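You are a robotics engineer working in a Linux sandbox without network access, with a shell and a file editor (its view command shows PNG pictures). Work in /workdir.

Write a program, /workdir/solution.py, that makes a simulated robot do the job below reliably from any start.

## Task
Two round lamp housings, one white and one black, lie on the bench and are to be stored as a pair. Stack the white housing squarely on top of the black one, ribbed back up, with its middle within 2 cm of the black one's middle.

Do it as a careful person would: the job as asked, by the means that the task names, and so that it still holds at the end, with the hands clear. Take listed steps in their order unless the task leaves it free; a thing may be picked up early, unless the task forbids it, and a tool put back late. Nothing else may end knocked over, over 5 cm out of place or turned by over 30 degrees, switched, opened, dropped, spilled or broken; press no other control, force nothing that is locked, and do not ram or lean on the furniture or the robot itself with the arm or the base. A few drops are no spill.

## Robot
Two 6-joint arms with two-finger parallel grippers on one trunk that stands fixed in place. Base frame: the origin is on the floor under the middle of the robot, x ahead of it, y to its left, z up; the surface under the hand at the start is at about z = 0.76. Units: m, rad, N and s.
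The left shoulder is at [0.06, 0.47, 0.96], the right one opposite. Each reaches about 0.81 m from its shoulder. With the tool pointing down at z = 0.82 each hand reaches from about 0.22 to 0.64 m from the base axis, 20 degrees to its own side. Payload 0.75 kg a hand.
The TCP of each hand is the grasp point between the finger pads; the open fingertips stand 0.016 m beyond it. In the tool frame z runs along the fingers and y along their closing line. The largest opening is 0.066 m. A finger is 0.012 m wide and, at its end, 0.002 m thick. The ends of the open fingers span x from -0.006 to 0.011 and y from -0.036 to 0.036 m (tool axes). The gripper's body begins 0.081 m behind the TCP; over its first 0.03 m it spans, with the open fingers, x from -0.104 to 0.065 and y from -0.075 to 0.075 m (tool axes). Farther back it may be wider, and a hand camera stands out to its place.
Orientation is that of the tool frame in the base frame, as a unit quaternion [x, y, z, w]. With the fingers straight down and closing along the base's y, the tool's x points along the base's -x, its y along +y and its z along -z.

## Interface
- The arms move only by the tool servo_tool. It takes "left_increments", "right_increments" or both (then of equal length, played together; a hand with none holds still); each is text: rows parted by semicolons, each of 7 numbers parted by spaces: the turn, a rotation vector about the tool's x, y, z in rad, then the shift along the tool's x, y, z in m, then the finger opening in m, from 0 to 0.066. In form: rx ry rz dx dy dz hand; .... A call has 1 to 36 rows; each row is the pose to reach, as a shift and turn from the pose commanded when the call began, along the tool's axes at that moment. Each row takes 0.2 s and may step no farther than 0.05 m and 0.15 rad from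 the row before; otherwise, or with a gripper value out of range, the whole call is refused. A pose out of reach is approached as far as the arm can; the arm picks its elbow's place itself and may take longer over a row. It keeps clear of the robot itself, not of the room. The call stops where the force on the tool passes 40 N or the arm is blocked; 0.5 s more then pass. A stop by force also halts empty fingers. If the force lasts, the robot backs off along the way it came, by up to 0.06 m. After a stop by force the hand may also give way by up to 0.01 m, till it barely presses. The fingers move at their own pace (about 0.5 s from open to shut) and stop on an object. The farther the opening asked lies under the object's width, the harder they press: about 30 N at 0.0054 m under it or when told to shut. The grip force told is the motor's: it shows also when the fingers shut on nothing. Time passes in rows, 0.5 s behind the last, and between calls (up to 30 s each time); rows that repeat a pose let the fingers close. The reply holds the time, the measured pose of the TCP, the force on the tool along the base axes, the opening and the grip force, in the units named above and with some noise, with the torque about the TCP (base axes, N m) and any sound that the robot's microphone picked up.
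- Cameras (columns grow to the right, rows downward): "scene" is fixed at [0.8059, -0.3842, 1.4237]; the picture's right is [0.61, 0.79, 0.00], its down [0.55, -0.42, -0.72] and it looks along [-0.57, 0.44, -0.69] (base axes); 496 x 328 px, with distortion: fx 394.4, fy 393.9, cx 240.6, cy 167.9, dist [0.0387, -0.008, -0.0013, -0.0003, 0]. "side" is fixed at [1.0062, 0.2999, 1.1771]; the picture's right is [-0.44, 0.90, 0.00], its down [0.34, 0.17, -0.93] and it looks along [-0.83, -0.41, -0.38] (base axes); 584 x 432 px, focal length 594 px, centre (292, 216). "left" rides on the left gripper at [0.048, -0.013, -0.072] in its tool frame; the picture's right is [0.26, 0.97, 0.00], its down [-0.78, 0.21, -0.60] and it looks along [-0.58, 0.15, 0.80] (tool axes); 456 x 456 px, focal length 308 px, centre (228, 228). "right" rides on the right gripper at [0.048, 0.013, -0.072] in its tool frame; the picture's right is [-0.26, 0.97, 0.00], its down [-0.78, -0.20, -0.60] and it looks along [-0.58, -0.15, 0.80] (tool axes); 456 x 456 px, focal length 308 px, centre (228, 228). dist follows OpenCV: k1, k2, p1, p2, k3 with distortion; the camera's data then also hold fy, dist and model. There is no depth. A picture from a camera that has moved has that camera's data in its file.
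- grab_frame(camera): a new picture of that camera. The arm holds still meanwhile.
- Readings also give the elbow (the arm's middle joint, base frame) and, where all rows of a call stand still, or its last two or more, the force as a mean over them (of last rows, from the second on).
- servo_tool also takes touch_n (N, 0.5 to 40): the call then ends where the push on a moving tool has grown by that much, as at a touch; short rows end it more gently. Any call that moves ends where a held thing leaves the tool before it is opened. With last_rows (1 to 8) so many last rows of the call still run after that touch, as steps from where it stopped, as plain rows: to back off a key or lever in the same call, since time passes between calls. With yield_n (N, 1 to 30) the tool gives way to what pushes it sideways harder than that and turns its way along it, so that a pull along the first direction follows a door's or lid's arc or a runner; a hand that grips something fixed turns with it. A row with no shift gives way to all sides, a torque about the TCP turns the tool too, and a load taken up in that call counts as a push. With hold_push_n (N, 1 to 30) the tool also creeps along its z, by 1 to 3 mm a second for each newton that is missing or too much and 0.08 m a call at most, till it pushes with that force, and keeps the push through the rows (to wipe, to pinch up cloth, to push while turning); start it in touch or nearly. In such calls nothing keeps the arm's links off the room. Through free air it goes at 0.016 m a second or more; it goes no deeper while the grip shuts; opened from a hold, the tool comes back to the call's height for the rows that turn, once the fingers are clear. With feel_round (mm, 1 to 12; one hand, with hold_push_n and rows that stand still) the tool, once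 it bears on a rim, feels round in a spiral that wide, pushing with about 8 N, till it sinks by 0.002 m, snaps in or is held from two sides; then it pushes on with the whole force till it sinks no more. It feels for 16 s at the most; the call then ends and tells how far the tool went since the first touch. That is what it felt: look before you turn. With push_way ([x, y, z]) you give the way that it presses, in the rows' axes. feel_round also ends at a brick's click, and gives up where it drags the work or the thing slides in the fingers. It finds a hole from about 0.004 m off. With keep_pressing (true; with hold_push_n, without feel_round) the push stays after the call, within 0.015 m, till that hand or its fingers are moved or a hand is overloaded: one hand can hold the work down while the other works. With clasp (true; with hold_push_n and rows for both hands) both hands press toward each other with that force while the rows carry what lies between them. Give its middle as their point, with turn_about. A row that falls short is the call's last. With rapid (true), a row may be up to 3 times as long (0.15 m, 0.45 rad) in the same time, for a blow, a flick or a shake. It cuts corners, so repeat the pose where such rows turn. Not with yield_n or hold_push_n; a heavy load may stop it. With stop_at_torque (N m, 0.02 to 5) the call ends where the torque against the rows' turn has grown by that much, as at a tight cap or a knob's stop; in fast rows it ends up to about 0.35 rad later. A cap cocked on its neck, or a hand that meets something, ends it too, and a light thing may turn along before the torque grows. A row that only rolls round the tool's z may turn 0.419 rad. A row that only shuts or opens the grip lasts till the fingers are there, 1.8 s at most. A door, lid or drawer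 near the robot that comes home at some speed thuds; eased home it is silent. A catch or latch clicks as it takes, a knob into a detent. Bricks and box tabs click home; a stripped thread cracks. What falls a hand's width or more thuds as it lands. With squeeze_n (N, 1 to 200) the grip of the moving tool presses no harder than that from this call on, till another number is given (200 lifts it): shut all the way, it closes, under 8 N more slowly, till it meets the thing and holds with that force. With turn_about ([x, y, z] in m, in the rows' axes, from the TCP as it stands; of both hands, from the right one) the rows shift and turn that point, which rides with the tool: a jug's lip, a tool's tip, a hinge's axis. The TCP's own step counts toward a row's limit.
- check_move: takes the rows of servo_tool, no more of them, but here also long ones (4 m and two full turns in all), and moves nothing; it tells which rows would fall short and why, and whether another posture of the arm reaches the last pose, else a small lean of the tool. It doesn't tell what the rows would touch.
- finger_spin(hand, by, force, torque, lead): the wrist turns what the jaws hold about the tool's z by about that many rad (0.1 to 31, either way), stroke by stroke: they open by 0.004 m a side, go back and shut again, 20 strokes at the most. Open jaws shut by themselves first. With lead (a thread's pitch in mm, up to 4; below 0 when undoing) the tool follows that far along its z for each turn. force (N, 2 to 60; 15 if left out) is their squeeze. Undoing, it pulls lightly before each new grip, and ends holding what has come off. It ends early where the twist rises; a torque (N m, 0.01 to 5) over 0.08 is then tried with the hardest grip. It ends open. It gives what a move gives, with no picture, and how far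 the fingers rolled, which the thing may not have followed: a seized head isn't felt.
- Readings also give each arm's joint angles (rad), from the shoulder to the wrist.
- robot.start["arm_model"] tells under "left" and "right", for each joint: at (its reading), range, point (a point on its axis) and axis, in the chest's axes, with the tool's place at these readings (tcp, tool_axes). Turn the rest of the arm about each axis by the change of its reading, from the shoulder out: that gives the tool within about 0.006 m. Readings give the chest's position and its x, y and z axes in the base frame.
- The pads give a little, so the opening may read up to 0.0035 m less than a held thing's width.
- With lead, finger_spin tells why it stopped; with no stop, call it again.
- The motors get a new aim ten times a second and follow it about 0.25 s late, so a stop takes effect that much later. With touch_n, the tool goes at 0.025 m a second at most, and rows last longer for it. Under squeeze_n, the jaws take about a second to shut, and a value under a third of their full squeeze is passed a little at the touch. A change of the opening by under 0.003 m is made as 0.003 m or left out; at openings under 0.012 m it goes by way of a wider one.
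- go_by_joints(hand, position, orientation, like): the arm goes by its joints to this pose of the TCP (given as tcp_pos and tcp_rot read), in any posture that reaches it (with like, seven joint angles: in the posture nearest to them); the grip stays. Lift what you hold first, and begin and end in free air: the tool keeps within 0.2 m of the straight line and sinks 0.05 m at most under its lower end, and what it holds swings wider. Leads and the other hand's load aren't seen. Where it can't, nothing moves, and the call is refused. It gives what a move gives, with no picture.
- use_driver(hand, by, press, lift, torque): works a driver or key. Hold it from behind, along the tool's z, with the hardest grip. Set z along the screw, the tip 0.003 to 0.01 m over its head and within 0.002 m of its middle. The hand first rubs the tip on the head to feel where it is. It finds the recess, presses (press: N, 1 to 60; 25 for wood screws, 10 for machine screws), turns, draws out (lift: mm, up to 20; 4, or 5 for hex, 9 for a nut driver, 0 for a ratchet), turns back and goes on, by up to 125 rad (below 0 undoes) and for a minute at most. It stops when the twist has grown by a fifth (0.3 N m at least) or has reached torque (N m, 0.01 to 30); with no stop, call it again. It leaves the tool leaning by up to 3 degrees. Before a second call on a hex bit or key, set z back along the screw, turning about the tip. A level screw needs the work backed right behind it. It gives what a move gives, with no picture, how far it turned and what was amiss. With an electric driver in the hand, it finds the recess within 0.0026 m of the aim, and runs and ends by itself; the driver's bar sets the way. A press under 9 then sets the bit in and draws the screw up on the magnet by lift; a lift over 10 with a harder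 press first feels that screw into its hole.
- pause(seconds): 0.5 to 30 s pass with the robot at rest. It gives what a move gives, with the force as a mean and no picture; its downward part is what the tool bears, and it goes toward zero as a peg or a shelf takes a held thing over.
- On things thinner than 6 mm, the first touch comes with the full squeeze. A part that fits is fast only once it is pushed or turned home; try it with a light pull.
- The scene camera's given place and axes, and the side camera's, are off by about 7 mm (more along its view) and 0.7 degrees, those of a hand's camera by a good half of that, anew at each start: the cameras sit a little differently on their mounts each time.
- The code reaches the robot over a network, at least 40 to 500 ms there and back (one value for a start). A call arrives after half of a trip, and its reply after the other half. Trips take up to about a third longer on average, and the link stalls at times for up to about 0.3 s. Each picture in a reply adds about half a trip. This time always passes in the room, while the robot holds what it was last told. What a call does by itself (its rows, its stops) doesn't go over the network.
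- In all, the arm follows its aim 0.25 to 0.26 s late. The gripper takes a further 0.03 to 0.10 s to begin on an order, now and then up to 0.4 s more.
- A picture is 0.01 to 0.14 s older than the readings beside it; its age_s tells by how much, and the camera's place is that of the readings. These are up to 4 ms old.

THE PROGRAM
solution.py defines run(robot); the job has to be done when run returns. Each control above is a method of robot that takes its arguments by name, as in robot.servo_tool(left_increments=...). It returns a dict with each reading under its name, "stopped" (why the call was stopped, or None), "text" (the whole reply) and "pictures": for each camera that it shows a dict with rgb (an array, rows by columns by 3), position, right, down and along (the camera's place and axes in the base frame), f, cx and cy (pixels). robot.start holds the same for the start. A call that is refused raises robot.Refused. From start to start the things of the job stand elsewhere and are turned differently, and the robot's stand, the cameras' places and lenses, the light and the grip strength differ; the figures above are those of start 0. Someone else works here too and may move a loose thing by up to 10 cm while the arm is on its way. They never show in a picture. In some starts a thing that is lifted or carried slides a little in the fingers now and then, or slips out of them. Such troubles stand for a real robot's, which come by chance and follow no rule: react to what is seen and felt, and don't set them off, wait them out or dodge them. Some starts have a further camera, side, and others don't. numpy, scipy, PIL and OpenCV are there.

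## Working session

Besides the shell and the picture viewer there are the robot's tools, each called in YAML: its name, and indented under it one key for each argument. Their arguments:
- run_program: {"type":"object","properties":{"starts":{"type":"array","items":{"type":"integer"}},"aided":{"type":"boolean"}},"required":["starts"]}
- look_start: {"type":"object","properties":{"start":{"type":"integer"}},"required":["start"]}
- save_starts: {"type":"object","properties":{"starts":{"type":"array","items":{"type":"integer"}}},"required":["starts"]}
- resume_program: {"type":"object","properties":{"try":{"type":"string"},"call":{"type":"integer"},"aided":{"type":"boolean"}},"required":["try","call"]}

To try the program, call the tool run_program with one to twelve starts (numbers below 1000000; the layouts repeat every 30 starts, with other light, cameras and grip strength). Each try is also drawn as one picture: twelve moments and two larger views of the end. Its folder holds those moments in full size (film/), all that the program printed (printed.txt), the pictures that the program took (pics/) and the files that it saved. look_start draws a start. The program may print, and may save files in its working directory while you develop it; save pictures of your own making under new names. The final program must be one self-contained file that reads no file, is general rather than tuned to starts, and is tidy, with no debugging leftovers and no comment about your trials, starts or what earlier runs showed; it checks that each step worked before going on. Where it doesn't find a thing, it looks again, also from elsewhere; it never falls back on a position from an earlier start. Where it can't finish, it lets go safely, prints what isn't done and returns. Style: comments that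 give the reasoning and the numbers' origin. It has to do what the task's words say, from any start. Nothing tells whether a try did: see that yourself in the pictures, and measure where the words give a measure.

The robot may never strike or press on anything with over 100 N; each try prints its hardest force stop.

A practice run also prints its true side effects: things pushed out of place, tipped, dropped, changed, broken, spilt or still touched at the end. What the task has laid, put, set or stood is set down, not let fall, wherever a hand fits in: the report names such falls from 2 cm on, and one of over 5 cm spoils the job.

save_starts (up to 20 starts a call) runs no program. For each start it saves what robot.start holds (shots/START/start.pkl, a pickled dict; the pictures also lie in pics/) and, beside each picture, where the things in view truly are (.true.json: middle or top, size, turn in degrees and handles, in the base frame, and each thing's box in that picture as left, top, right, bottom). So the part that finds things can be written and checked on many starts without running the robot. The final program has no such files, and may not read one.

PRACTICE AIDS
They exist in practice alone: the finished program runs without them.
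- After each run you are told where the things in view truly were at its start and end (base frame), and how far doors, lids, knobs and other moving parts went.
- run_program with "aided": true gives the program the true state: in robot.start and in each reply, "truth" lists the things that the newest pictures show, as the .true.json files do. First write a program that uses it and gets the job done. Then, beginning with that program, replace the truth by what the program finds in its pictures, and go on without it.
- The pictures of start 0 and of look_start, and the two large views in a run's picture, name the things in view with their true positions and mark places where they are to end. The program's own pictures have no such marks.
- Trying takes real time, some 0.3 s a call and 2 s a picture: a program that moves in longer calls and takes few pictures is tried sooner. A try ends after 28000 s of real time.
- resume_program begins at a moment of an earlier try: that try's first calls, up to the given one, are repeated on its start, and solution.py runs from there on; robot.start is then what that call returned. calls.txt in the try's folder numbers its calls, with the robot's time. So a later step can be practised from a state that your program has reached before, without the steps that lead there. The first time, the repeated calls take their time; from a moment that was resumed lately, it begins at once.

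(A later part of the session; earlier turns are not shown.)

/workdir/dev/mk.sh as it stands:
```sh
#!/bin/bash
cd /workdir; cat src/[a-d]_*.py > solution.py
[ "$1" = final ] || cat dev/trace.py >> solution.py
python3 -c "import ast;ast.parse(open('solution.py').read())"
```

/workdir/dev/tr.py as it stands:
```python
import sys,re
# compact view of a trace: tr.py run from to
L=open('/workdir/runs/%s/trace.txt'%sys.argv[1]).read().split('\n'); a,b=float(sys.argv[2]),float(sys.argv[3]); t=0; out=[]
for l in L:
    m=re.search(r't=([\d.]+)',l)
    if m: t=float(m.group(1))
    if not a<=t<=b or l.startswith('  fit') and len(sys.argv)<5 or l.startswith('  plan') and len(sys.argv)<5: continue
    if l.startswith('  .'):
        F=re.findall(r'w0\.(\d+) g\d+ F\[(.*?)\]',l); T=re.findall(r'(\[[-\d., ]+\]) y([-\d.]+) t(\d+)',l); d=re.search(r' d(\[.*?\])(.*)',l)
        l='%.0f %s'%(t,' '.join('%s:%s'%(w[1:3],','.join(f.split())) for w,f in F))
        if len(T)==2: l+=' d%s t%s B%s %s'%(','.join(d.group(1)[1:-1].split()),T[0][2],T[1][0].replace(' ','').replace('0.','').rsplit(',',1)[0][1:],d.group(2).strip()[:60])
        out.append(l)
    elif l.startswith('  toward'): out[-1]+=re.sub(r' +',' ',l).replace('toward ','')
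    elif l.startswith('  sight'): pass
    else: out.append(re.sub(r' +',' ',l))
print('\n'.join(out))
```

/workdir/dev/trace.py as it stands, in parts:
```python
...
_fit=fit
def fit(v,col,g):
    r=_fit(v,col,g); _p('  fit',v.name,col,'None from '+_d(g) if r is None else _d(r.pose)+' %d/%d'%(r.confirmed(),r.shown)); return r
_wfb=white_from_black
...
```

run_program:
  starts: [3,4,5,6,7,8,9,10,11,13,14,15]
  aided: true

```text
start 3: the program crashed; ended at 22 s after 14 calls; force stops 0; side effects: housing clip a is still touched; picture: runs/016_start3/film.png
truly, at the start (base frame, m): downlight housing middle [0.518, 0.222, 0.781], turned 140.0 degrees; downlight housing middle [0.464, -0.082, 0.78], turned -59.0 degrees; spring clip middle [0.458, 0.273, 0.785], turned to -0.0 degrees (shut 0.0, open 145.0); spring clip middle [0.423, -0.014, 0.783], turned to -0.0 degrees (shut 0.0, open 145.0); spring clip middle [0.505, -0.15, 0.783], turned to -0.0 degrees (shut 0.0, open 145.0); spring clip middle [0.579, 0.171, 0.783], turned to -0.0 degrees (shut 0.0, open 145.0)
truly, at the end (base frame, m): downlight housing middle [0.519, 0.222, 0.781], turned 141.0 degrees; downlight housing middle [0.464, -0.082, 0.78], turned -59.0 degrees; spring clip middle [0.458, 0.272, 0.785], turned to -0.0 degrees (shut 0.0, open 145.0); spring clip middle [0.505, -0.15, 0.783], turned to -0.0 degrees (shut 0.0, open 145.0); spring clip middle [0.58, 0.172, 0.783], turned to -0.0 degrees (shut 0.0, open 145.0); spring clip middle [0.423, -0.014, 0.783], turned to -0.0 degrees (shut 0.0, open 145.0)
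truly, parts that move: spring clip turns from 0 (shut) to 145 (open) degrees: -0 at the start, -0 to -0 on the way, -0 at the end; spring clip turns from 0 (shut) to 145 (open) degrees: -0 at the start, -0 to -0 on the way, -0 at the end; spring clip turns from 0 (shut) to 145 (open) degrees: -0 at the start, -0 to -0 on the way, -0 at the end; spring clip turns from 0 (shut) to 145 (open) degrees: -0 at the start, -0 to -0 on the way, -0 at the end; spring clip turns from 0 (shut) to 145 (open) degrees: -0 at the start, -0 to -0 on the way, -0 at the end
The left hand carries the white housing onto the black one.
Traceback (most recent call last):
  File "solution.py", line 1013, in run
    job.advance()
    ~~~~~~~~~~~^^
  File "solution.py", line 889, in advance
    hold = self.pinch(hand, tilt, start, self.watch(watcher, level(xy_of(start), 0, yaw_of(end)))[1])
  File "solution.py", line 928, in pinch
    hold.seen = hold.in_tool(hold.look(self.eyes.view(hand)).pose)  # slides count from here
                             ~~~~~~~~~^^^^^^^^^^^^^^^^^^^^^^
  File "solution.py", line 703, in look
    stayed = fit(view, "white", expected, reaches=(0.004, 0.003))
TypeError: fit() got an unexpected keyword argument 'reaches'

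start 4: the program crashed; ended at 19 s after 13 calls; force stops 0; side effects: housing clip a is still touched; picture: runs/016_start4/film.png
truly, at the start (base frame, m): downlight housing middle [0.518, 0.172, 0.781], turned 140.0 degrees; downlight housing middle [0.465, -0.178, 0.78], turned -47.0 degrees; spring clip middle [0.458, 0.223, 0.785], turned to -0.0 degrees (shut 0.0, open 145.0); spring clip middle [0.579, 0.121, 0.783], turned to -0.0 degrees (shut 0.0, open 145.0); spring clip middle [0.411, -0.12, 0.783], turned to -0.0 degrees (shut 0.0, open 145.0); spring clip middle [0.519, -0.236, 0.783], turned to -0.0 degrees (shut 0.0, open 145.0)
truly, at the end (base frame, m): downlight housing middle [0.517, 0.17, 0.781], turned 141.0 degrees; downlight housing middle [0.465, -0.178, 0.78], turned -47.0 degrees; spring clip middle [0.456, 0.22, 0.785], turned to -0.0 degrees (shut 0.0, open 145.0); spring clip middle [0.519, -0.236, 0.783], turned to -0.0 degrees (shut 0.0, open 145.0); spring clip middle [0.579, 0.121, 0.784], turned to -0.0 degrees (shut 0.0, open 145.0); spring clip middle [0.411, -0.12, 0.783], turned to -0.0 degrees (shut 0.0, open 145.0)
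truly, parts that move: spring clip turns from 0 (shut) to 145 (open) degrees: -0 at the start, -0 to -0 on the way, -0 at the end; spring clip turns from 0 (shut) to 145 (open) degrees: -0 at the start, -0 to -0 on the way, -0 at the end; spring clip turns from 0 (shut) to 145 (open) degrees: -0 at the start, -0 to -0 on the way, -0 at the end; spring clip turns from 0 (shut) to 145 (open) degrees: -0 at the start, -0 to -0 on the way, -0 at the end; spring clip turns from 0 (shut) to 145 (open) degrees: -0 at the start, -0 to -0 on the way, -0 at the end
The left hand carries the white housing beside the black one.
Traceback (most recent call last):
  File "solution.py", line 1013, in run
    job.advance()
    ~~~~~~~~~~~^^
  File "solution.py", line 889, in advance
    hold = self.pinch(hand, tilt, start, self.watch(watcher, level(xy_of(start), 0, yaw_of(end)))[1])
  File "solution.py", line 928, in pinch
    hold.seen = hold.in_tool(hold.look(self.eyes.view(hand)).pose)  # slides count from here
                             ~~~~~~~~~^^^^^^^^^^^^^^^^^^^^^^
  File "solution.py", line 703, in look
    stayed = fit(view, "white", expected, reaches=(0.004, 0.003))
TypeError: fit() got an unexpected keyword argument 'reaches'

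start 5: the program crashed; ended at 16 s after 12 calls; force stops 0; side effects: housing clip a is still touched; picture: runs/016_start5/film.png
truly, at the start (base frame, m): downlight housing middle [0.468, 0.172, 0.781], turned 140.0 degrees; downlight housing middle [0.322, -0.139, 0.78], turned -82.0 degrees; spring clip middle [0.311, -0.061, 0.783], turned to -0.0 degrees (shut 0.0, open 145.0); spring clip middle [0.333, -0.217, 0.783], turned to -0.0 degrees (shut 0.0, open 145.0); spring clip middle [0.408, 0.223, 0.785], turned to -0.0 degrees (shut 0.0, open 145.0); spring clip middle [0.529, 0.121, 0.783], turned to -0.0 degrees (shut 0.0, open 145.0)
truly, at the end (base frame, m): downlight housing middle [0.469, 0.169, 0.781], turned 140.0 degrees; downlight housing middle [0.322, -0.139, 0.78], turned -82.0 degrees; spring clip middle [0.408, 0.22, 0.785], turned to -0.0 degrees (shut 0.0, open 145.0); spring clip middle [0.333, -0.217, 0.783], turned to -0.0 degrees (shut 0.0, open 145.0); spring clip middle [0.529, 0.118, 0.784], turned to -0.0 degrees (shut 0.0, open 145.0); spring clip middle [0.311, -0.061, 0.783], turned to -0.0 degrees (shut 0.0, open 145.0)
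truly, parts that move: spring clip turns from 0 (shut) to 145 (open) degrees: -0 at the start, -0 to -0 on the way, -0 at the end; spring clip turns from 0 (shut) to 145 (open) degrees: -0 at the start, -0 to -0 on the way, -0 at the end; spring clip turns from 0 (shut) to 145 (open) degrees: -0 at the start, -0 to -0 on the way, -0 at the end; spring clip turns from 0 (shut) to 145 (open) degrees: -0 at the start, -0 to -0 on the way, -0 at the end; spring clip turns from 0 (shut) to 145 (open) degrees: -0 at the start, -0 to -0 on the way, -0 at the end; spring clip turns from 0 (shut) to 145 (open) degrees: -0 at the start, -0 to -0 on the way, -0 at the end
The left hand carries the white housing onto the black one.
Traceback (most recent call last):
  File "solution.py", line 1013, in run
    job.advance()
    ~~~~~~~~~~~^^
  File "solution.py", line 889, in advance
    hold = self.pinch(hand, tilt, start, self.watch(watcher, level(xy_of(start), 0, yaw_of(end)))[1])
  File "solution.py", line 928, in pinch
    hold.seen = hold.in_tool(hold.look(self.eyes.view(hand)).pose)  # slides count from here
                             ~~~~~~~~~^^^^^^^^^^^^^^^^^^^^^^
  File "solution.py", line 703, in look
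    stayed = fit(view, "white", expected, reaches=(0.004, 0.003))
TypeError: fit() got an unexpected keyword argument 'reaches'

start 6: the program crashed; ended at 14 s after 11 calls; force stops 0; side effects: housing clip a is still touched; picture: runs/016_start6/film.png
truly, at the start (base frame, m): downlight housing middle [0.468, 0.322, 0.781], turned 140.0 degrees; downlight housing middle [0.399, -0.067, 0.78], turned 74.0 degrees; spring clip middle [0.408, 0.373, 0.785], turned to -0.0 degrees (shut 0.0, open 145.0); spring clip middle [0.42, 0.009, 0.783], turned to -0.0 degrees (shut 0.0, open 145.0); spring clip middle [0.378, -0.143, 0.783], turned to -0.0 degrees (shut 0.0, open 145.0); spring clip middle [0.529, 0.271, 0.783], turned to -0.0 degrees (shut 0.0, open 145.0)
truly, at the end (base frame, m): downlight housing middle [0.471, 0.321, 0.781], turned 141.0 degrees; downlight housing middle [0.399, -0.067, 0.78], turned 74.0 degrees; spring clip middle [0.409, 0.371, 0.785], turned to 0.1 degrees (shut 0.0, open 145.0); spring clip middle [0.378, -0.143, 0.783], turned to -0.0 degrees (shut 0.0, open 145.0); spring clip middle [0.532, 0.27, 0.783], turned to -0.0 degrees (shut 0.0, open 145.0); spring clip middle [0.42, 0.009, 0.783], turned to -0.0 degrees (shut 0.0, open 145.0)
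truly, parts that move: spring clip turns from 0 (shut) to 145 (open) degrees: -0 at the start, -0 to -0 on the way, -0 at the end; spring clip turns from 0 (shut) to 145 (open) degrees: -0 at the start, -0 to -0 on the way, -0 at the end; spring clip turns from 0 (shut) to 145 (open) degrees: -0 at the start, -0 to -0 on the way, -0 at the end; spring clip turns from 0 (shut) to 145 (open) degrees: -0 at the start, -0 to -0 on the way, -0 at the end; spring clip turns from 0 (shut) to 145 (open) degrees: 0 at the start, 0 to 0.1 on the way, 0.1 at the end; spring clip turns from 0 (shut) to 145 (open) degrees: -0 at the start, -0 to -0 on the way, -0 at the end
The left hand carries the white housing onto the black one.
Traceback (most recent call last):
  File "solution.py", line 1013, in run
    job.advance()
    ~~~~~~~~~~~^^
  File "solution.py", line 889, in advance
    hold = self.pinch(hand, tilt, start, self.watch(watcher, level(xy_of(start), 0, yaw_of(end)))[1])
  File "solution.py", line 928, in pinch
    hold.seen = hold.in_tool(hold.look(self.eyes.view(hand)).pose)  # slides count from here
                             ~~~~~~~~~^^^^^^^^^^^^^^^^^^^^^^
  File "solution.py", line 703, in look
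    stayed = fit(view, "white", expected, reaches=(0.004, 0.003))
TypeError: fit() got an unexpected keyword argument 'reaches'

start 7: the program crashed; ended at 16 s after 12 calls; force stops 0; side effects: housing clip a is still touched; picture: runs/016_start7/film.png
truly, at the start (base frame, m): downlight housing middle [0.568, 0.172, 0.781], turned 140.0 degrees; downlight housing middle [0.472, -0.17, 0.78], turned 39.0 degrees; spring clip middle [0.41, -0.22, 0.783], turned to -0.0 degrees (shut 0.0, open 145.0); spring clip middle [0.534, -0.121, 0.783], turned to -0.0 degrees (shut 0.0, open 145.0)
truly, at the end (base frame, m): downlight housing middle [0.568, 0.171, 0.781], turned 141.0 degrees; downlight housing middle [0.472, -0.17, 0.78], turned 39.0 degrees; spring clip middle [0.506, 0.221, 0.785], turned to -0.0 degrees (shut 0.0, open 145.0); spring clip middle [0.41, -0.22, 0.783], turned to -0.0 degrees (shut 0.0, open 145.0); spring clip middle [0.629, 0.121, 0.783], turned to -0.0 degrees (shut 0.0, open 145.0); spring clip middle [0.534, -0.121, 0.783], turned to -0.0 degrees (shut 0.0, open 145.0)
truly, parts that move: spring clip turns from 0 (shut) to 145 (open) degrees: -0 at the start, -0 to -0 on the way, -0 at the end; spring clip turns from 0 (shut) to 145 (open) degrees: -0 at the start, -0 to -0 on the way, -0 at the end; spring clip turns from 0 (shut) to 145 (open) degrees: -0 at the start, -0 to -0 on the way, -0 at the end; spring clip turns from 0 (shut) to 145 (open) degrees: -0 at the start, -0 to -0 on the way, -0 at the end; spring clip turns from 0 (shut) to 145 (open) degrees: -0 at the start, -0 to -0 on the way, -0 at the end
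The left hand carries the white housing beside the black one.
Traceback (most recent call last):
  File "solution.py", line 1013, in run
    job.advance()
    ~~~~~~~~~~~^^
  File "solution.py", line 889, in advance
    hold = self.pinch(hand, tilt, start, self.watch(watcher, level(xy_of(start), 0, yaw_of(end)))[1])
  File "solution.py", line 928, in pinch
    hold.seen = hold.in_tool(hold.look(self.eyes.view(hand)).pose)  # slides count from here
                             ~~~~~~~~~^^^^^^^^^^^^^^^^^^^^^^
  File "solution.py", line 703, in look
    stayed = fit(view, "white", expected, reaches=(0.004, 0.003))
TypeError: fit() got an unexpected keyword argument 'reaches'

start 8: the program crashed; ended at 20 s after 14 calls; force stops 0; side effects: housing clip a is still touched; picture: runs/016_start8/film.png
truly, at the start (base frame, m): downlight housing middle [0.468, 0.322, 0.781], turned 140.0 degrees; downlight housing middle [0.37, -0.048, 0.78], turned -118.0 degrees; spring clip middle [0.333, -0.118, 0.783], turned to -0.0 degrees (shut 0.0, open 145.0); spring clip middle [0.407, 0.022, 0.783], turned to -0.0 degrees (shut 0.0, open 145.0); spring clip middle [0.408, 0.373, 0.785], turned to -0.0 degrees (shut 0.0, open 145.0); spring clip middle [0.529, 0.271, 0.783], turned to -0.0 degrees (shut 0.0, open 145.0)
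truly, at the end (base frame, m): downlight housing middle [0.466, 0.315, 0.781], turned 137.0 degrees; downlight housing middle [0.37, -0.048, 0.78], turned -118.0 degrees; spring clip middle [0.408, 0.369, 0.785], turned to -0.0 degrees (shut 0.0, open 145.0); spring clip middle [0.333, -0.118, 0.783], turned to -0.0 degrees (shut 0.0, open 145.0); spring clip middle [0.524, 0.262, 0.784], turned to -0.0 degrees (shut 0.0, open 145.0); spring clip middle [0.407, 0.022, 0.783], turned to -0.0 degrees (shut 0.0, open 145.0); polybag middle [0.375, -0.546, 0.76]
truly, parts that move: spring clip turns from 0 (shut) to 145 (open) degrees: -0 at the start, -0 to -0 on the way, -0 at the end; spring clip turns from 0 (shut) to 145 (open) degrees: -0 at the start, -0 to -0 on the way, -0 at the end; spring clip turns from 0 (shut) to 145 (open) degrees: -0 at the start, -0 to -0 on the way, -0 at the end; spring clip turns from 0 (shut) to 145 (open) degrees: -0 at the start, -0 to -0 on the way, -0 at the end; spring clip turns from 0 (shut) to 145 (open) degrees: -0 at the start, -0 to -0 on the way, -0 at the end; spring clip turns from 0 (shut) to 145 (open) degrees: -0 at the start, -0 to -0 on the way, -0 at the end
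The left hand carries the white housing onto the black one.
Traceback (most recent call last):
  File "solution.py", line 1013, in run
    job.advance()
    ~~~~~~~~~~~^^
  File "solution.py", line 889, in advance
    hold = self.pinch(hand, tilt, start, self.watch(watcher, level(xy_of(start), 0, yaw_of(end)))[1])
  File "solution.py", line 928, in pinch
    hold.seen = hold.in_tool(hold.look(self.eyes.view(hand)).pose)  # slides count from here
                             ~~~~~~~~~^^^^^^^^^^^^^^^^^^^^^^
  File "solution.py", line 703, in look
    stayed = fit(view, "white", expected, reaches=(0.004, 0.003))
TypeError: fit() got an unexpected keyword argument 'reaches'

start 9: the program crashed; ended at 26 s after 18 calls; force stops 0; side effects: housing clip a is still touched; picture: runs/016_start9/film.png
truly, at the start (base frame, m): downlight housing middle [0.468, 0.172, 0.781], turned 140.0 degrees; downlight housing middle [0.347, -0.154, 0.78], turned -71.0 degrees; spring clip middle [0.372, -0.229, 0.783], turned to -0.0 degrees (shut 0.0, open 145.0); spring clip middle [0.322, -0.079, 0.783], turned to -0.0 degrees (shut 0.0, open 145.0); spring clip middle [0.408, 0.223, 0.785], turned to -0.0 degrees (shut 0.0, open 145.0); spring clip middle [0.529, 0.121, 0.783], turned to -0.0 degrees (shut 0.0, open 145.0)
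truly, at the end (base frame, m): downlight housing middle [0.47, 0.173, 0.781], turned 138.0 degrees; downlight housing middle [0.347, -0.154, 0.78], turned -71.0 degrees; spring clip middle [0.411, 0.226, 0.785], turned to 0.0 degrees (shut 0.0, open 145.0); spring clip middle [0.372, -0.229, 0.783], turned to -0.0 degrees (shut 0.0, open 145.0); spring clip middle [0.529, 0.121, 0.783], turned to -0.0 degrees (shut 0.0, open 145.0); spring clip middle [0.322, -0.079, 0.783], turned to -0.0 degrees (shut 0.0, open 145.0); polybag middle [0.375, -0.696, 0.76]
truly, parts that move: spring clip turns from 0 (shut) to 145 (open) degrees: -0 at the start, -0 to -0 on the way, -0 at the end; spring clip turns from 0 (shut) to 145 (open) degrees: -0 at the start, -0 to -0 on the way, -0 at the end; spring clip turns from 0 (shut) to 145 (open) degrees: -0 at the start, -0 to -0 on the way, -0 at the end; spring clip turns from 0 (shut) to 145 (open) degrees: -0 at the start, -0 to -0 on the way, -0 at the end; spring clip turns from 0 (shut) to 145 (open) degrees: 0 at the start, 0 to 0 on the way, 0 at the end; spring clip turns from 0 (shut) to 145 (open) degrees: -0 at the start, -0 to -0 on the way, -0 at the end
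The left hand carries the white housing onto the black one.
Traceback (most recent call last):
  File "solution.py", line 1013, in run
    job.advance()
    ~~~~~~~~~~~^^
  File "solution.py", line 889, in advance
    hold = self.pinch(hand, tilt, start, self.watch(watcher, level(xy_of(start), 0, yaw_of(end)))[1])
  File "solution.py", line 928, in pinch
    hold.seen = hold.in_tool(hold.look(self.eyes.view(hand)).pose)  # slides count from here
                             ~~~~~~~~~^^^^^^^^^^^^^^^^^^^^^^
  File "solution.py", line 703, in look
    stayed = fit(view, "white", expected, reaches=(0.004, 0.003))
TypeError: fit() got an unexpected keyword argument 'reaches'

start 10: the program crashed; ended at 19 s after 13 calls; force stops 0; side effects: housing clip a is still touched; picture: runs/016_start10/film.png
truly, at the start (base frame, m): downlight housing middle [0.518, 0.372, 0.781], turned 140.0 degrees; downlight housing middle [0.352, -0.061, 0.78], turned -156.0 degrees; spring clip middle [0.458, 0.423, 0.785], turned to -0.0 degrees (shut 0.0, open 145.0); spring clip middle [0.279, -0.093, 0.783], turned to -0.0 degrees (shut 0.0, open 145.0); spring clip middle [0.579, 0.321, 0.783], turned to -0.0 degrees (shut 0.0, open 145.0); spring clip middle [0.425, -0.029, 0.783], turned to -0.0 degrees (shut 0.0, open 145.0)
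truly, at the end (base frame, m): downlight housing middle [0.518, 0.371, 0.781], turned 141.0 degrees; downlight housing middle [0.352, -0.061, 0.78], turned -156.0 degrees; spring clip middle [0.456, 0.422, 0.785], turned to 0.0 degrees (shut 0.0, open 145.0); spring clip middle [0.425, -0.029, 0.783], turned to -0.0 degrees (shut 0.0, open 145.0); spring clip middle [0.579, 0.321, 0.784], turned to -0.0 degrees (shut 0.0, open 145.0); polybag middle [0.425, -0.496, 0.76]
truly, parts that move: spring clip turns from 0 (shut) to 145 (open) degrees: -0 at the start, -0 to -0 on the way, -0 at the end; spring clip turns from 0 (shut) to 145 (open) degrees: -0 at the start, -0 to -0 on the way, -0 at the end; spring clip turns from 0 (shut) to 145 (open) degrees: -0 at the start, -0 to -0 on the way, -0 at the end; spring clip turns from 0 (shut) to 145 (open) degrees: -0 at the start, -0 to -0 on the way, -0 at the end; spring clip turns from 0 (shut) to 145 (open) degrees: 0 at the start, 0 to 0 on the way, 0 at the end
The left hand carries the white housing onto the black one.
Traceback (most recent call last):
  File "solution.py", line 1013, in run
    job.advance()
    ~~~~~~~~~~~^^
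  File "solution.py", line 889, in advance
    hold = self.pinch(hand, tilt, start, self.watch(watcher, level(xy_of(start), 0, yaw_of(end)))[1])
  File "solution.py", line 928, in pinch
    hold.seen = hold.in_tool(hold.look(self.eyes.view(hand)).pose)  # slides count from here
                             ~~~~~~~~~^^^^^^^^^^^^^^^^^^^^^^
  File "solution.py", line 703, in look
    stayed = fit(view, "white", expected, reaches=(0.004, 0.003))
TypeError: fit() got an unexpected keyword argument 'reaches'

start 11: the program crashed; ended at 18 s after 13 calls; force stops 0; side effects: housing clip a is still touched; picture: runs/016_start11/film.png
truly, at the start (base frame, m): downlight housing middle [0.518, 0.172, 0.781], turned 140.0 degrees; downlight housing middle [0.458, -0.191, 0.78], turned -145.0 degrees; spring clip middle [0.393, -0.237, 0.783], turned to -0.0 degrees (shut 0.0, open 145.0); spring clip middle [0.523, -0.146, 0.783], turned to -0.0 degrees (shut 0.0, open 145.0); spring clip middle [0.458, 0.223, 0.785], turned to -0.0 degrees (shut 0.0, open 145.0); spring clip middle [0.579, 0.121, 0.783], turned to -0.0 degrees (shut 0.0, open 145.0)
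truly, at the end (base frame, m): downlight housing middle [0.518, 0.17, 0.781], turned 142.0 degrees; downlight housing middle [0.458, -0.191, 0.78], turned -145.0 degrees; spring clip middle [0.456, 0.219, 0.785], turned to -0.0 degrees (shut 0.0, open 145.0); spring clip middle [0.393, -0.237, 0.783], turned to -0.0 degrees (shut 0.0, open 145.0); spring clip middle [0.58, 0.121, 0.783], turned to -0.0 degrees (shut 0.0, open 145.0); spring clip middle [0.523, -0.146, 0.783], turned to -0.0 degrees (shut 0.0, open 145.0); polybag middle [0.425, -0.696, 0.76]
truly, parts that move: spring clip turns from 0 (shut) to 145 (open) degrees: -0 at the start, -0 to -0 on the way, -0 at the end; spring clip turns from 0 (shut) to 145 (open) degrees: -0 at the start, -0 to -0 on the way, -0 at the end; spring clip turns from 0 (shut) to 145 (open) degrees: -0 at the start, -0 to -0 on the way, -0 at the end; spring clip turns from 0 (shut) to 145 (open) degrees: -0 at the start, -0 to -0 on the way, -0 at the end; spring clip turns from 0 (shut) to 145 (open) degrees: -0 at the start, -0 to -0 on the way, -0 at the end; spring clip turns from 0 (shut) to 145 (open) degrees: -0 at the start, -0 to -0 on the way, -0 at the end
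The left hand carries the white housing beside the black one.
Traceback (most recent call last):
  File "solution.py", line 1013, in run
    job.advance()
    ~~~~~~~~~~~^^
  File "solution.py", line 889, in advance
    hold = self.pinch(hand, tilt, start, self.watch(watcher, level(xy_of(start), 0, yaw_of(end)))[1])
  File "solution.py", line 928, in pinch
    hold.seen = hold.in_tool(hold.look(self.eyes.view(hand)).pose)  # slides count from here
                             ~~~~~~~~~^^^^^^^^^^^^^^^^^^^^^^
  File "solution.py", line 703, in look
    stayed = fit(view, "white", expected, reaches=(0.004, 0.003))
TypeError: fit() got an unexpected keyword argument 'reaches'

start 13: the program crashed; ended at 15 s after 12 calls; force stops 0; side effects: housing clip a is still touched; picture: runs/016_start13/film.png
truly, at the start (base frame, m): downlight housing middle [0.568, 0.222, 0.781], turned 140.0 degrees; downlight housing middle [0.446, -0.106, 0.78], turned 98.0 degrees; spring clip middle [0.457, -0.184, 0.783], turned to -0.0 degrees (shut 0.0, open 145.0); spring clip middle [0.435, -0.028, 0.783], turned to -0.0 degrees (shut 0.0, open 145.0)
truly, at the end (base frame, m): downlight housing middle [0.568, 0.222, 0.781], turned 140.0 degrees; downlight housing middle [0.446, -0.106, 0.78], turned 98.0 degrees; spring clip middle [0.508, 0.272, 0.785], turned to -0.0 degrees (shut 0.0, open 145.0); spring clip middle [0.457, -0.184, 0.783], turned to -0.0 degrees (shut 0.0, open 145.0); spring clip middle [0.629, 0.171, 0.783], turned to -0.0 degrees (shut 0.0, open 145.0); spring clip middle [0.435, -0.028, 0.783], turned to -0.0 degrees (shut 0.0, open 145.0)
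truly, parts that move: spring clip turns from 0 (shut) to 145 (open) degrees: -0 at the start, -0 to -0 on the way, -0 at the end; spring clip turns from 0 (shut) to 145 (open) degrees: -0 at the start, -0 to -0 on the way, -0 at the end; spring clip turns from 0 (shut) to 145 (open) degrees: -0 at the start, -0 to -0 on the way, -0 at the end; spring clip turns from 0 (shut) to 145 (open) degrees: -0 at the start, -0 to -0 on the way, -0 at the end
The left hand carries the white housing onto the black one.
Traceback (most recent call last):
  File "solution.py", line 1013, in run
    job.advance()
    ~~~~~~~~~~~^^
  File "solution.py", line 889, in advance
    hold = self.pinch(hand, tilt, start, self.watch(watcher, level(xy_of(start), 0, yaw_of(end)))[1])
  File "solution.py", line 928, in pinch
    hold.seen = hold.in_tool(hold.look(self.eyes.view(hand)).pose)  # slides count from here
                             ~~~~~~~~~^^^^^^^^^^^^^^^^^^^^^^
  File "solution.py", line 703, in look
    stayed = fit(view, "white", expected, reaches=(0.004, 0.003))
TypeError: fit() got an unexpected keyword argument 'reaches'

start 14: the program crashed; ended at 15 s after 12 calls; force stops 0; side effects: housing clip a is still touched; picture: runs/016_start14/film.png
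truly, at the start (base frame, m): downlight housing middle [0.468, 0.172, 0.781], turned 140.0 degrees; downlight housing middle [0.314, -0.169, 0.78], turned -92.0 degrees; spring clip middle [0.311, -0.248, 0.783], turned to -0.0 degrees (shut 0.0, open 145.0); spring clip middle [0.316, -0.09, 0.783], turned to -0.0 degrees (shut 0.0, open 145.0); spring clip middle [0.408, 0.223, 0.785], turned to -0.0 degrees (shut 0.0, open 145.0); spring clip middle [0.529, 0.121, 0.783], turned to -0.0 degrees (shut 0.0, open 145.0)
truly, at the end (base frame, m): downlight housing middle [0.471, 0.168, 0.781], turned 139.0 degrees; downlight housing middle [0.314, -0.169, 0.78], turned -92.0 degrees; spring clip middle [0.412, 0.22, 0.785], turned to -0.0 degrees (shut 0.0, open 145.0); spring clip middle [0.311, -0.248, 0.783], turned to -0.0 degrees (shut 0.0, open 145.0); spring clip middle [0.531, 0.115, 0.784], turned to -0.0 degrees (shut 0.0, open 145.0); spring clip middle [0.316, -0.09, 0.783], turned to -0.0 degrees (shut 0.0, open 145.0); polybag middle [0.375, -0.696, 0.76]
truly, parts that move: spring clip turns from 0 (shut) to 145 (open) degrees: -0 at the start, -0 to -0 on the way, -0 at the end; spring clip turns from 0 (shut) to 145 (open) degrees: -0 at the start, -0 to -0 on the way, -0 at the end; spring clip turns from 0 (shut) to 145 (open) degrees: -0 at the start, -0 to -0 on the way, -0 at the end; spring clip turns from 0 (shut) to 145 (open) degrees: -0 at the start, -0 to -0 on the way, -0 at the end; spring clip turns from 0 (shut) to 145 (open) degrees: -0 at the start, -0 to -0 on the way, -0 at the end; spring clip turns from 0 (shut) to 145 (open) degrees: -0 at the start, -0 to -0 on the way, -0 at the end
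The left hand carries the white housing onto the black one.
Traceback (most recent call last):
  File "solution.py", line 1013, in run
    job.advance()
    ~~~~~~~~~~~^^
  File "solution.py", line 889, in advance
    hold = self.pinch(hand, tilt, start, self.watch(watcher, level(xy_of(start), 0, yaw_of(end)))[1])
  File "solution.py", line 928, in pinch
    hold.seen = hold.in_tool(hold.look(self.eyes.view(hand)).pose)  # slides count from here
                             ~~~~~~~~~^^^^^^^^^^^^^^^^^^^^^^
  File "solution.py", line 703, in look
    stayed = fit(view, "white", expected, reaches=(0.004, 0.003))
TypeError: fit() got an unexpected keyword argument 'reaches'

start 15: the program crashed; ended at 29 s after 17 calls; force stops 0; side effects: housing clip a is still touched; picture: runs/016_start15/film.png
truly, at the start (base frame, m): downlight housing middle [0.518, 0.172, 0.781], turned 140.0 degrees; downlight housing middle [0.367, -0.169, 0.78], turned 89.0 degrees; spring clip middle [0.458, 0.223, 0.785], turned to -0.0 degrees (shut 0.0, open 145.0); spring clip middle [0.369, -0.09, 0.783], turned to -0.0 degrees (shut 0.0, open 145.0); spring clip middle [0.365, -0.248, 0.783], turned to -0.0 degrees (shut 0.0, open 145.0); spring clip middle [0.579, 0.121, 0.783], turned to -0.0 degrees (shut 0.0, open 145.0)
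truly, at the end (base frame, m): downlight housing middle [0.518, 0.171, 0.781], turned 141.0 degrees; downlight housing middle [0.367, -0.169, 0.78], turned 89.0 degrees; spring clip middle [0.456, 0.221, 0.785], turned to 0.1 degrees (shut 0.0, open 145.0); spring clip middle [0.365, -0.248, 0.783], turned to -0.0 degrees (shut 0.0, open 145.0); spring clip middle [0.579, 0.121, 0.783], turned to -0.0 degrees (shut 0.0, open 145.0); spring clip middle [0.369, -0.09, 0.783], turned to -0.0 degrees (shut 0.0, open 145.0); polybag middle [0.425, -0.696, 0.76]
truly, parts that move: spring clip turns from 0 (shut) to 145 (open) degrees: -0 at the start, -0 to -0 on the way, -0 at the end; spring clip turns from 0 (shut) to 145 (open) degrees: -0 at the start, -0 to -0 on the way, -0 at the end; spring clip turns from 0 (shut) to 145 (open) degrees: -0 at the start, -0 to -0 on the way, -0 at the end; spring clip turns from 0 (shut) to 145 (open) degrees: -0 at the start, -0 to -0 on the way, -0 at the end; spring clip turns from 0 (shut) to 145 (open) degrees: 0.1 at the start, 0.1 to 0.1 on the way, 0.1 at the end
The left hand carries the white housing onto the black one.
Traceback (most recent call last):
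  File "solution.py", line 1013, in run
    job.advance()
    ~~~~~~~~~~~^^
  File "solution.py", line 889, in advance
    hold = self.pinch(hand, tilt, start, self.watch(watcher, level(xy_of(start), 0, yaw_of(end)))[1])
  File "solution.py", line 928, in pinch
    hold.seen = hold.in_tool(hold.look(self.eyes.view(hand)).pose)  # slides count from here
                             ~~~~~~~~~^^^^^^^^^^^^^^^^^^^^^^
  File "solution.py", line 703, in look
    stayed = fit(view, "white", expected, reaches=(0.004, 0.003))
TypeError: fit() got an unexpected keyword argument 'reaches'
```

```bash
cd /workdir && python3 - <<'EOF'
p='dev/trace.py'
s=open(p).read()
s=s.replace("def fit(v,col,g):\n    r=_fit(v,col,g);","def fit(v,col,g,**k):\n    r=_fit(v,col,g,**k);")
open(p,'w').write(s)
EOF
dev/mk.sh; rm -rf runs/016_*
```

```text
(no output)
```

run_program:
  starts: [4,6]
  aided: true

```text
start 4: the program ran to its end; ended at 276 s after 175 calls; force stops 0; side effects: none; picture: runs/017_start4/film.png
truly, at the start (base frame, m): downlight housing middle [0.518, 0.172, 0.781], turned 140.0 degrees; downlight housing middle [0.465, -0.178, 0.78], turned -47.0 degrees; spring clip middle [0.458, 0.223, 0.785], turned to -0.0 degrees (shut 0.0, open 145.0); spring clip middle [0.579, 0.121, 0.783], turned to -0.0 degrees (shut 0.0, open 145.0); spring clip middle [0.411, -0.12, 0.783], turned to -0.0 degrees (shut 0.0, open 145.0); spring clip middle [0.519, -0.236, 0.783], turned to -0.0 degrees (shut 0.0, open 145.0)
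truly, at the end (base frame, m): downlight housing middle [0.465, -0.179, 0.819], turned 97.0 degrees; downlight housing middle [0.465, -0.178, 0.78], turned -47.0 degrees; spring clip middle [0.474, -0.257, 0.822], turned to -0.0 degrees (shut 0.0, open 145.0); spring clip middle [0.455, -0.1, 0.822], turned to -0.0 degrees (shut 0.0, open 145.0); spring clip middle [0.519, -0.236, 0.783], turned to -0.0 degrees (shut 0.0, open 145.0); spring clip middle [0.411, -0.12, 0.783], turned to -0.0 degrees (shut 0.0, open 145.0); polybag middle [0.425, -0.696, 0.76]
truly, parts that move: spring clip turns from 0 (shut) to 145 (open) degrees: -0 at the start, -0 to -0 on the way, -0 at the end; spring clip turns from 0 (shut) to 145 (open) degrees: -0 at the start, -0 to -0 on the way, -0 at the end; spring clip turns from 0 (shut) to 145 (open) degrees: -0 at the start, -0 to -0 on the way, -0 at the end; spring clip turns from 0 (shut) to 145 (open) degrees: -0 at the start, -0 to -0 on the way, -0 at the end; spring clip turns from 0 (shut) to 145 (open) degrees: -0 at the start, -0 to -0 on the way, -0 at the end; spring clip turns from 0 (shut) to 145 (open) degrees: -0 at the start, -0 to -0 on the way, -0 at the end; spring clip turns from 0 (shut) to 145 (open) degrees: -0 at the start, -0 to -0 on the way, -0 at the end; spring clip turns from 0 (shut) to 145 (open) degrees: -0 at the start, -0 to -0 on the way, -0 at the end
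The left hand carries the white housing beside the black one.
Looking again, as a move did not run to its end: stopped in row 7 (left hand): the held thing left the tool; the commanded pose is now the measured one.
The left hand carries the white housing beside the black one.
The right hand carries the white housing onto the black one.
Done: the white housing lies on the black one, 1 mm off its middle and 1 degrees off level.

start 6: the program ran to its end; ended at 97 s after 72 calls; force stops 0; side effects: none; picture: runs/017_start6/film.png
truly, at the start (base frame, m): downlight housing middle [0.468, 0.322, 0.781], turned 140.0 degrees; downlight housing middle [0.399, -0.067, 0.78], turned 74.0 degrees; spring clip middle [0.408, 0.373, 0.785], turned to -0.0 degrees (shut 0.0, open 145.0); spring clip middle [0.42, 0.009, 0.783], turned to -0.0 degrees (shut 0.0, open 145.0); spring clip middle [0.378, -0.143, 0.783], turned to -0.0 degrees (shut 0.0, open 145.0); spring clip middle [0.529, 0.271, 0.783], turned to -0.0 degrees (shut 0.0, open 145.0)
truly, at the end (base frame, m): downlight housing middle [0.399, -0.067, 0.819], turned 142.0 degrees; downlight housing middle [0.399, -0.067, 0.78], turned 74.0 degrees; spring clip middle [0.337, -0.019, 0.822], turned to -0.0 degrees (shut 0.0, open 145.0); spring clip middle [0.462, -0.116, 0.822], turned to -0.0 degrees (shut 0.0, open 145.0); spring clip middle [0.378, -0.143, 0.783], turned to -0.0 degrees (shut 0.0, open 145.0); spring clip middle [0.42, 0.009, 0.783], turned to -0.0 degrees (shut 0.0, open 145.0); polybag middle [0.68, -0.526, 0.76]
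truly, parts that move: spring clip turns from 0 (shut) to 145 (open) degrees: -0 at the start, -0 to 0.1 on the way, 0.1 at the end; spring clip turns from 0 (shut) to 145 (open) degrees: -0 at the start, -0 to -0 on the way, -0 at the end; spring clip turns from 0 (shut) to 145 (open) degrees: -0 at the start, -0 to -0 on the way, -0 at the end; spring clip turns from 0 (shut) to 145 (open) degrees: -0 at the start, -0 to -0 on the way, -0 at the end; spring clip turns from 0 (shut) to 145 (open) degrees: 1.4 at the start, 1.4 to 1.4 on the way, 1.4 at the end; spring clip turns from 0 (shut) to 145 (open) degrees: -0 at the start, -0 to -0 on the way, -0 at the end; spring clip turns from 0 (shut) to 145 (open) degrees: -0 at the start, -0 to -0 on the way, -0 at the end; spring clip turns from 0 (shut) to 145 (open) degrees: -0 at the start, -0 to -0 on the way, -0 at the end
The left hand carries the white housing onto the black one.
Done: the white housing lies on the black one, 1 mm off its middle and 0 degrees off level.
```

```bash
cd /workdir && python3 dev/tr.py 017_start4 0 110 | cut -c1-170
```

```text
 mount left (array([ 0.0042, -0.0009, -0.0034]), np.float64(0.9487179487179487))
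 mount right (array([-0.0023, -0.0011, -0.0021]), np.float64(0.9230769230769231))
 look_round (True, '[0.52 0.1639 0.76 ] lean [-0. 0.] yaw -42', array([ 0.4672, -0.1866]), '[0.518, 0.172, 0.781] y140.0 t1 [0.465, -0.178, 0.78] y-47.0 t0 d[ 53 350 1]')
The left hand carries the white housing beside the black one.
8 66:11,-8,-4 66:-16,0,1 d53,350,1 t1 B465,-178 
 miss {'left': array([1.4, 2. , 6.1]), 'right': array([ 2.8, -3. , -2.3])}
 see_white [0.5215 0.1704 0.7696] lean [-3.5 1. ] yaw 144
10 66:8,-3,4 d53,350,1 t1 B465,-178 
12 66:7,-4,3 d53,350,1 t1 B465,-178 
 see_white [0.5232 0.1743 0.7702] lean [-3.6 0.7] yaw 144
15 66:-6,2,-3 d53,350,1 t1 B465,-178 
16 66:-4,2,0 d53,350,1 t1 B465,-178 
18 66:-6,3,0 d53,350,1 t1 B465,-178 
20 12:-4,4,0 d53,349,1 t1 B465,-178 
22 12:-6,3,-6 d51,351,5 t2 B465,-178  off [-2.8 2. -8. ] lean [0.4 0.9] L[-14 29]
24 12:-7,4,-4 d53,350,11 t1 B465,-178  off [-0.4 0.3 -1.7] lean [0.2 0.2] L[-14 29]
27 00:-5,2,-1 d57,346,1 t1 B465,-178 stopped in row 7 (left hand): the held thing left the tool; 
Looking again, as a move did not run to its end: stopped in row 7 (left hand): the held thing left the tool; the commanded pose is now the measured one.
29 66:-5,2,0 d57,346,1 t1 B465,-178 
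31 66:1,-2,0 d57,346,1 t1 B465,-178 
 look_round (True, '[0.5263 0.1639 0.76 ] lean [-0. 0.] yaw -34', array([ 0.4676, -0.1872]), '[0.522, 0.168, 0.781] y143.0 t1 [0.465, -0.178, 0.78] y-47.0 t0 d[ 57 346 1]
The left hand carries the white housing beside the black one.
36 66:-5,4,-4 66:-7,0,1 d57,346,1 t1 B465,-178 
38 66:-3,4,-3 66:-15,0,0 d57,346,1 t1 B465,-178 
 see_white [0.5236 0.1658 0.7686] lean [-3.7 1.2] yaw 147
41 66:1,-1,0 d57,346,1 t1 B465,-178 
 miss {'left': array([-2.4, 3.4, -4.5])}
 see_white [0.5259 0.1696 0.7692] lean [-3.5 0.9] yaw 146
44 66:-2,1,0 d57,346,1 t1 B465,-178 
45 66:5,-4,0 d57,346,1 t1 B465,-178 
47 12:1,0,-1 d56,344,1 t1 B465,-178 
50 12:5,-3,-5 d55,347,4 t1 B465,-178  off [-1.9 2.6 -8.5] lean [0.5 0.5] L[-6 37]
52 12:-3,1,-5 d54,345,9 t1 B465,-178  off [-2.6 0.7 -4. ] lean [0.2 0.4] L[-6 39]
53 12:-4,2,-3 d56,346,11 t1 B465,-178  off [-0.9 1.5 -1.7] lean [0.2 0.2] L[-6 38]
56 12:-7,4,-6 d56,346,49 t1 B465,-178  off [-2. 0.6 -3.7] lean [0.1 0.2] L[-6 39]
58 12:-10,5,-5 d57,346,52 t1 B465,-178  off [-0.6 0.1 -0.5] lean [0.1 0.1] L[-6 37]
 inhand [-0.6 0.2 -0.9] [-0.2 0.9] 42/48
61 12:-8,5,-6 d50,329,51 t2 B465,-178  off [ 2.4 4.2 -0.9] lean [ 0.1 -0.3] L[-6 37]
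63 12:-4,3,-4 d48,327,51 t2 B465,-178  off [ 0.9 1.6 -0.9] lean [-0. -0.] L[-4 37]
 inhand [-0.2 0.8 -1. ] [-0.2 0.7] 42/47
66 12:-10,7,-6 d40,306,52 t2 B465,-178  off [1.7 2.1 1. ] lean [0. 0.] L[-5 37]
 inhand [-0.6 0.4 -1.2] [-0.5 0.7] 43/47
69 12:-9,6,-6 d28,285,49 t3 B465,-178  off [ 0.6 2. -1.2] lean [ 0.2 -0.1] L[-4 37]
 inhand [-0. 0.9 -1. ] [-0.5 0.6] 44/48
72 12:-1,2,-5 d19,264,48 t3 B465,-178  off [ 0.3 2.3 -1.1] lean [0.1 0.1] L[-3 37]
 inhand [-0.3 0.4 -1.2] [-0.4 0.7] 43/47
75 12:3,0,-3 d11,241,48 t4 B465,-178  off [ 2.4 1.2 -0.5] lean [-0. -0.] L[ 1 37]
 inhand [-0.1 0.8 -1.1] [-0.5 0.7] 42/47
78 12:-13,9,-4 d0,221,45 t7 B465,-178  off [0.4 1.7 1.9] lean [ 0.1 -0.1] L[-2 37]
 inhand [ 0.8 1.1 -4.1] [-0.4 -1.5] 42/48
81 12:9,-5,-2 d-1,217,7 t4 B465,-178  off [ 1. -4.1 3.9] lean [-0.4 -0.3] L[ 2 37]
83 12:5,-4,-3 d-1,219,5 t4 B465,-178  off [ 1.4 -1.8 1.5] lean [-0.2 -0.4] L[ 2 37]
85 12:-8,5,-1 d-2,220,4 t2 B465,-178  off [0.6 0.1 4.8] lean [-0.2 0.1] L[-4 37]
87 12:3,-2,-1 d-1,220,3 t2 B465,-178  off [1.1 0.2 2.5] lean [-0.1 -0.1] L[-5 37]
89 12:4,-2,0 d0,219,2 t1 B465,-178  off [ 2.2 -0.1 2.5] lean [-0.3 -0.3] L[-6 37]
90 12:2,-2,0 d-1,219,2 t1 B465,-178  off [ 2.1 -0. 2.3] lean [-0.3 -0.5] L[-8 37]
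92 12:6,-3,1 d-1,220,1 t1 B465,-178  off [ 1.3 -0.2 1.3] lean [ 0. -0.3] L[-8 37]
94 66:10,-6,-1 d-1,220,1 t0 B465,-178 
97 66:0,-1,-1 d-1,220,1 t0 B465,-178 
 look_round (True, '[0.4713 0.0322 0.76 ] lean [-0. 0.] yaw -80', array([ 0.4683, -0.1888]), '[0.464, 0.042, 0.781] y98.0 t0 [0.465, -0.178, 0.78] y-47.0 t0 d[ -1 220 1]'
The right hand carries the white housing onto the black one.
104 66:-11,-8,0 66:6,-1,0 d-1,220,1 t0 B465,-178 
 miss {'right': array([-1.9, 5. , 3. ]), 'left': array([-3.5, -1.1, -1.9])}
 see_white [0.4548 0.0298 0.7561] lean [-2.7 1.5] yaw -78
106 66:-21,-16,1 d-1,220,1 t0 B465,-178 
 see_white [0.4568 0.032 0.757 ] lean [-2.4 1.3] yaw -78
109 66:-8,-7,3 d-1,220,1 t0 B465,-178 
```

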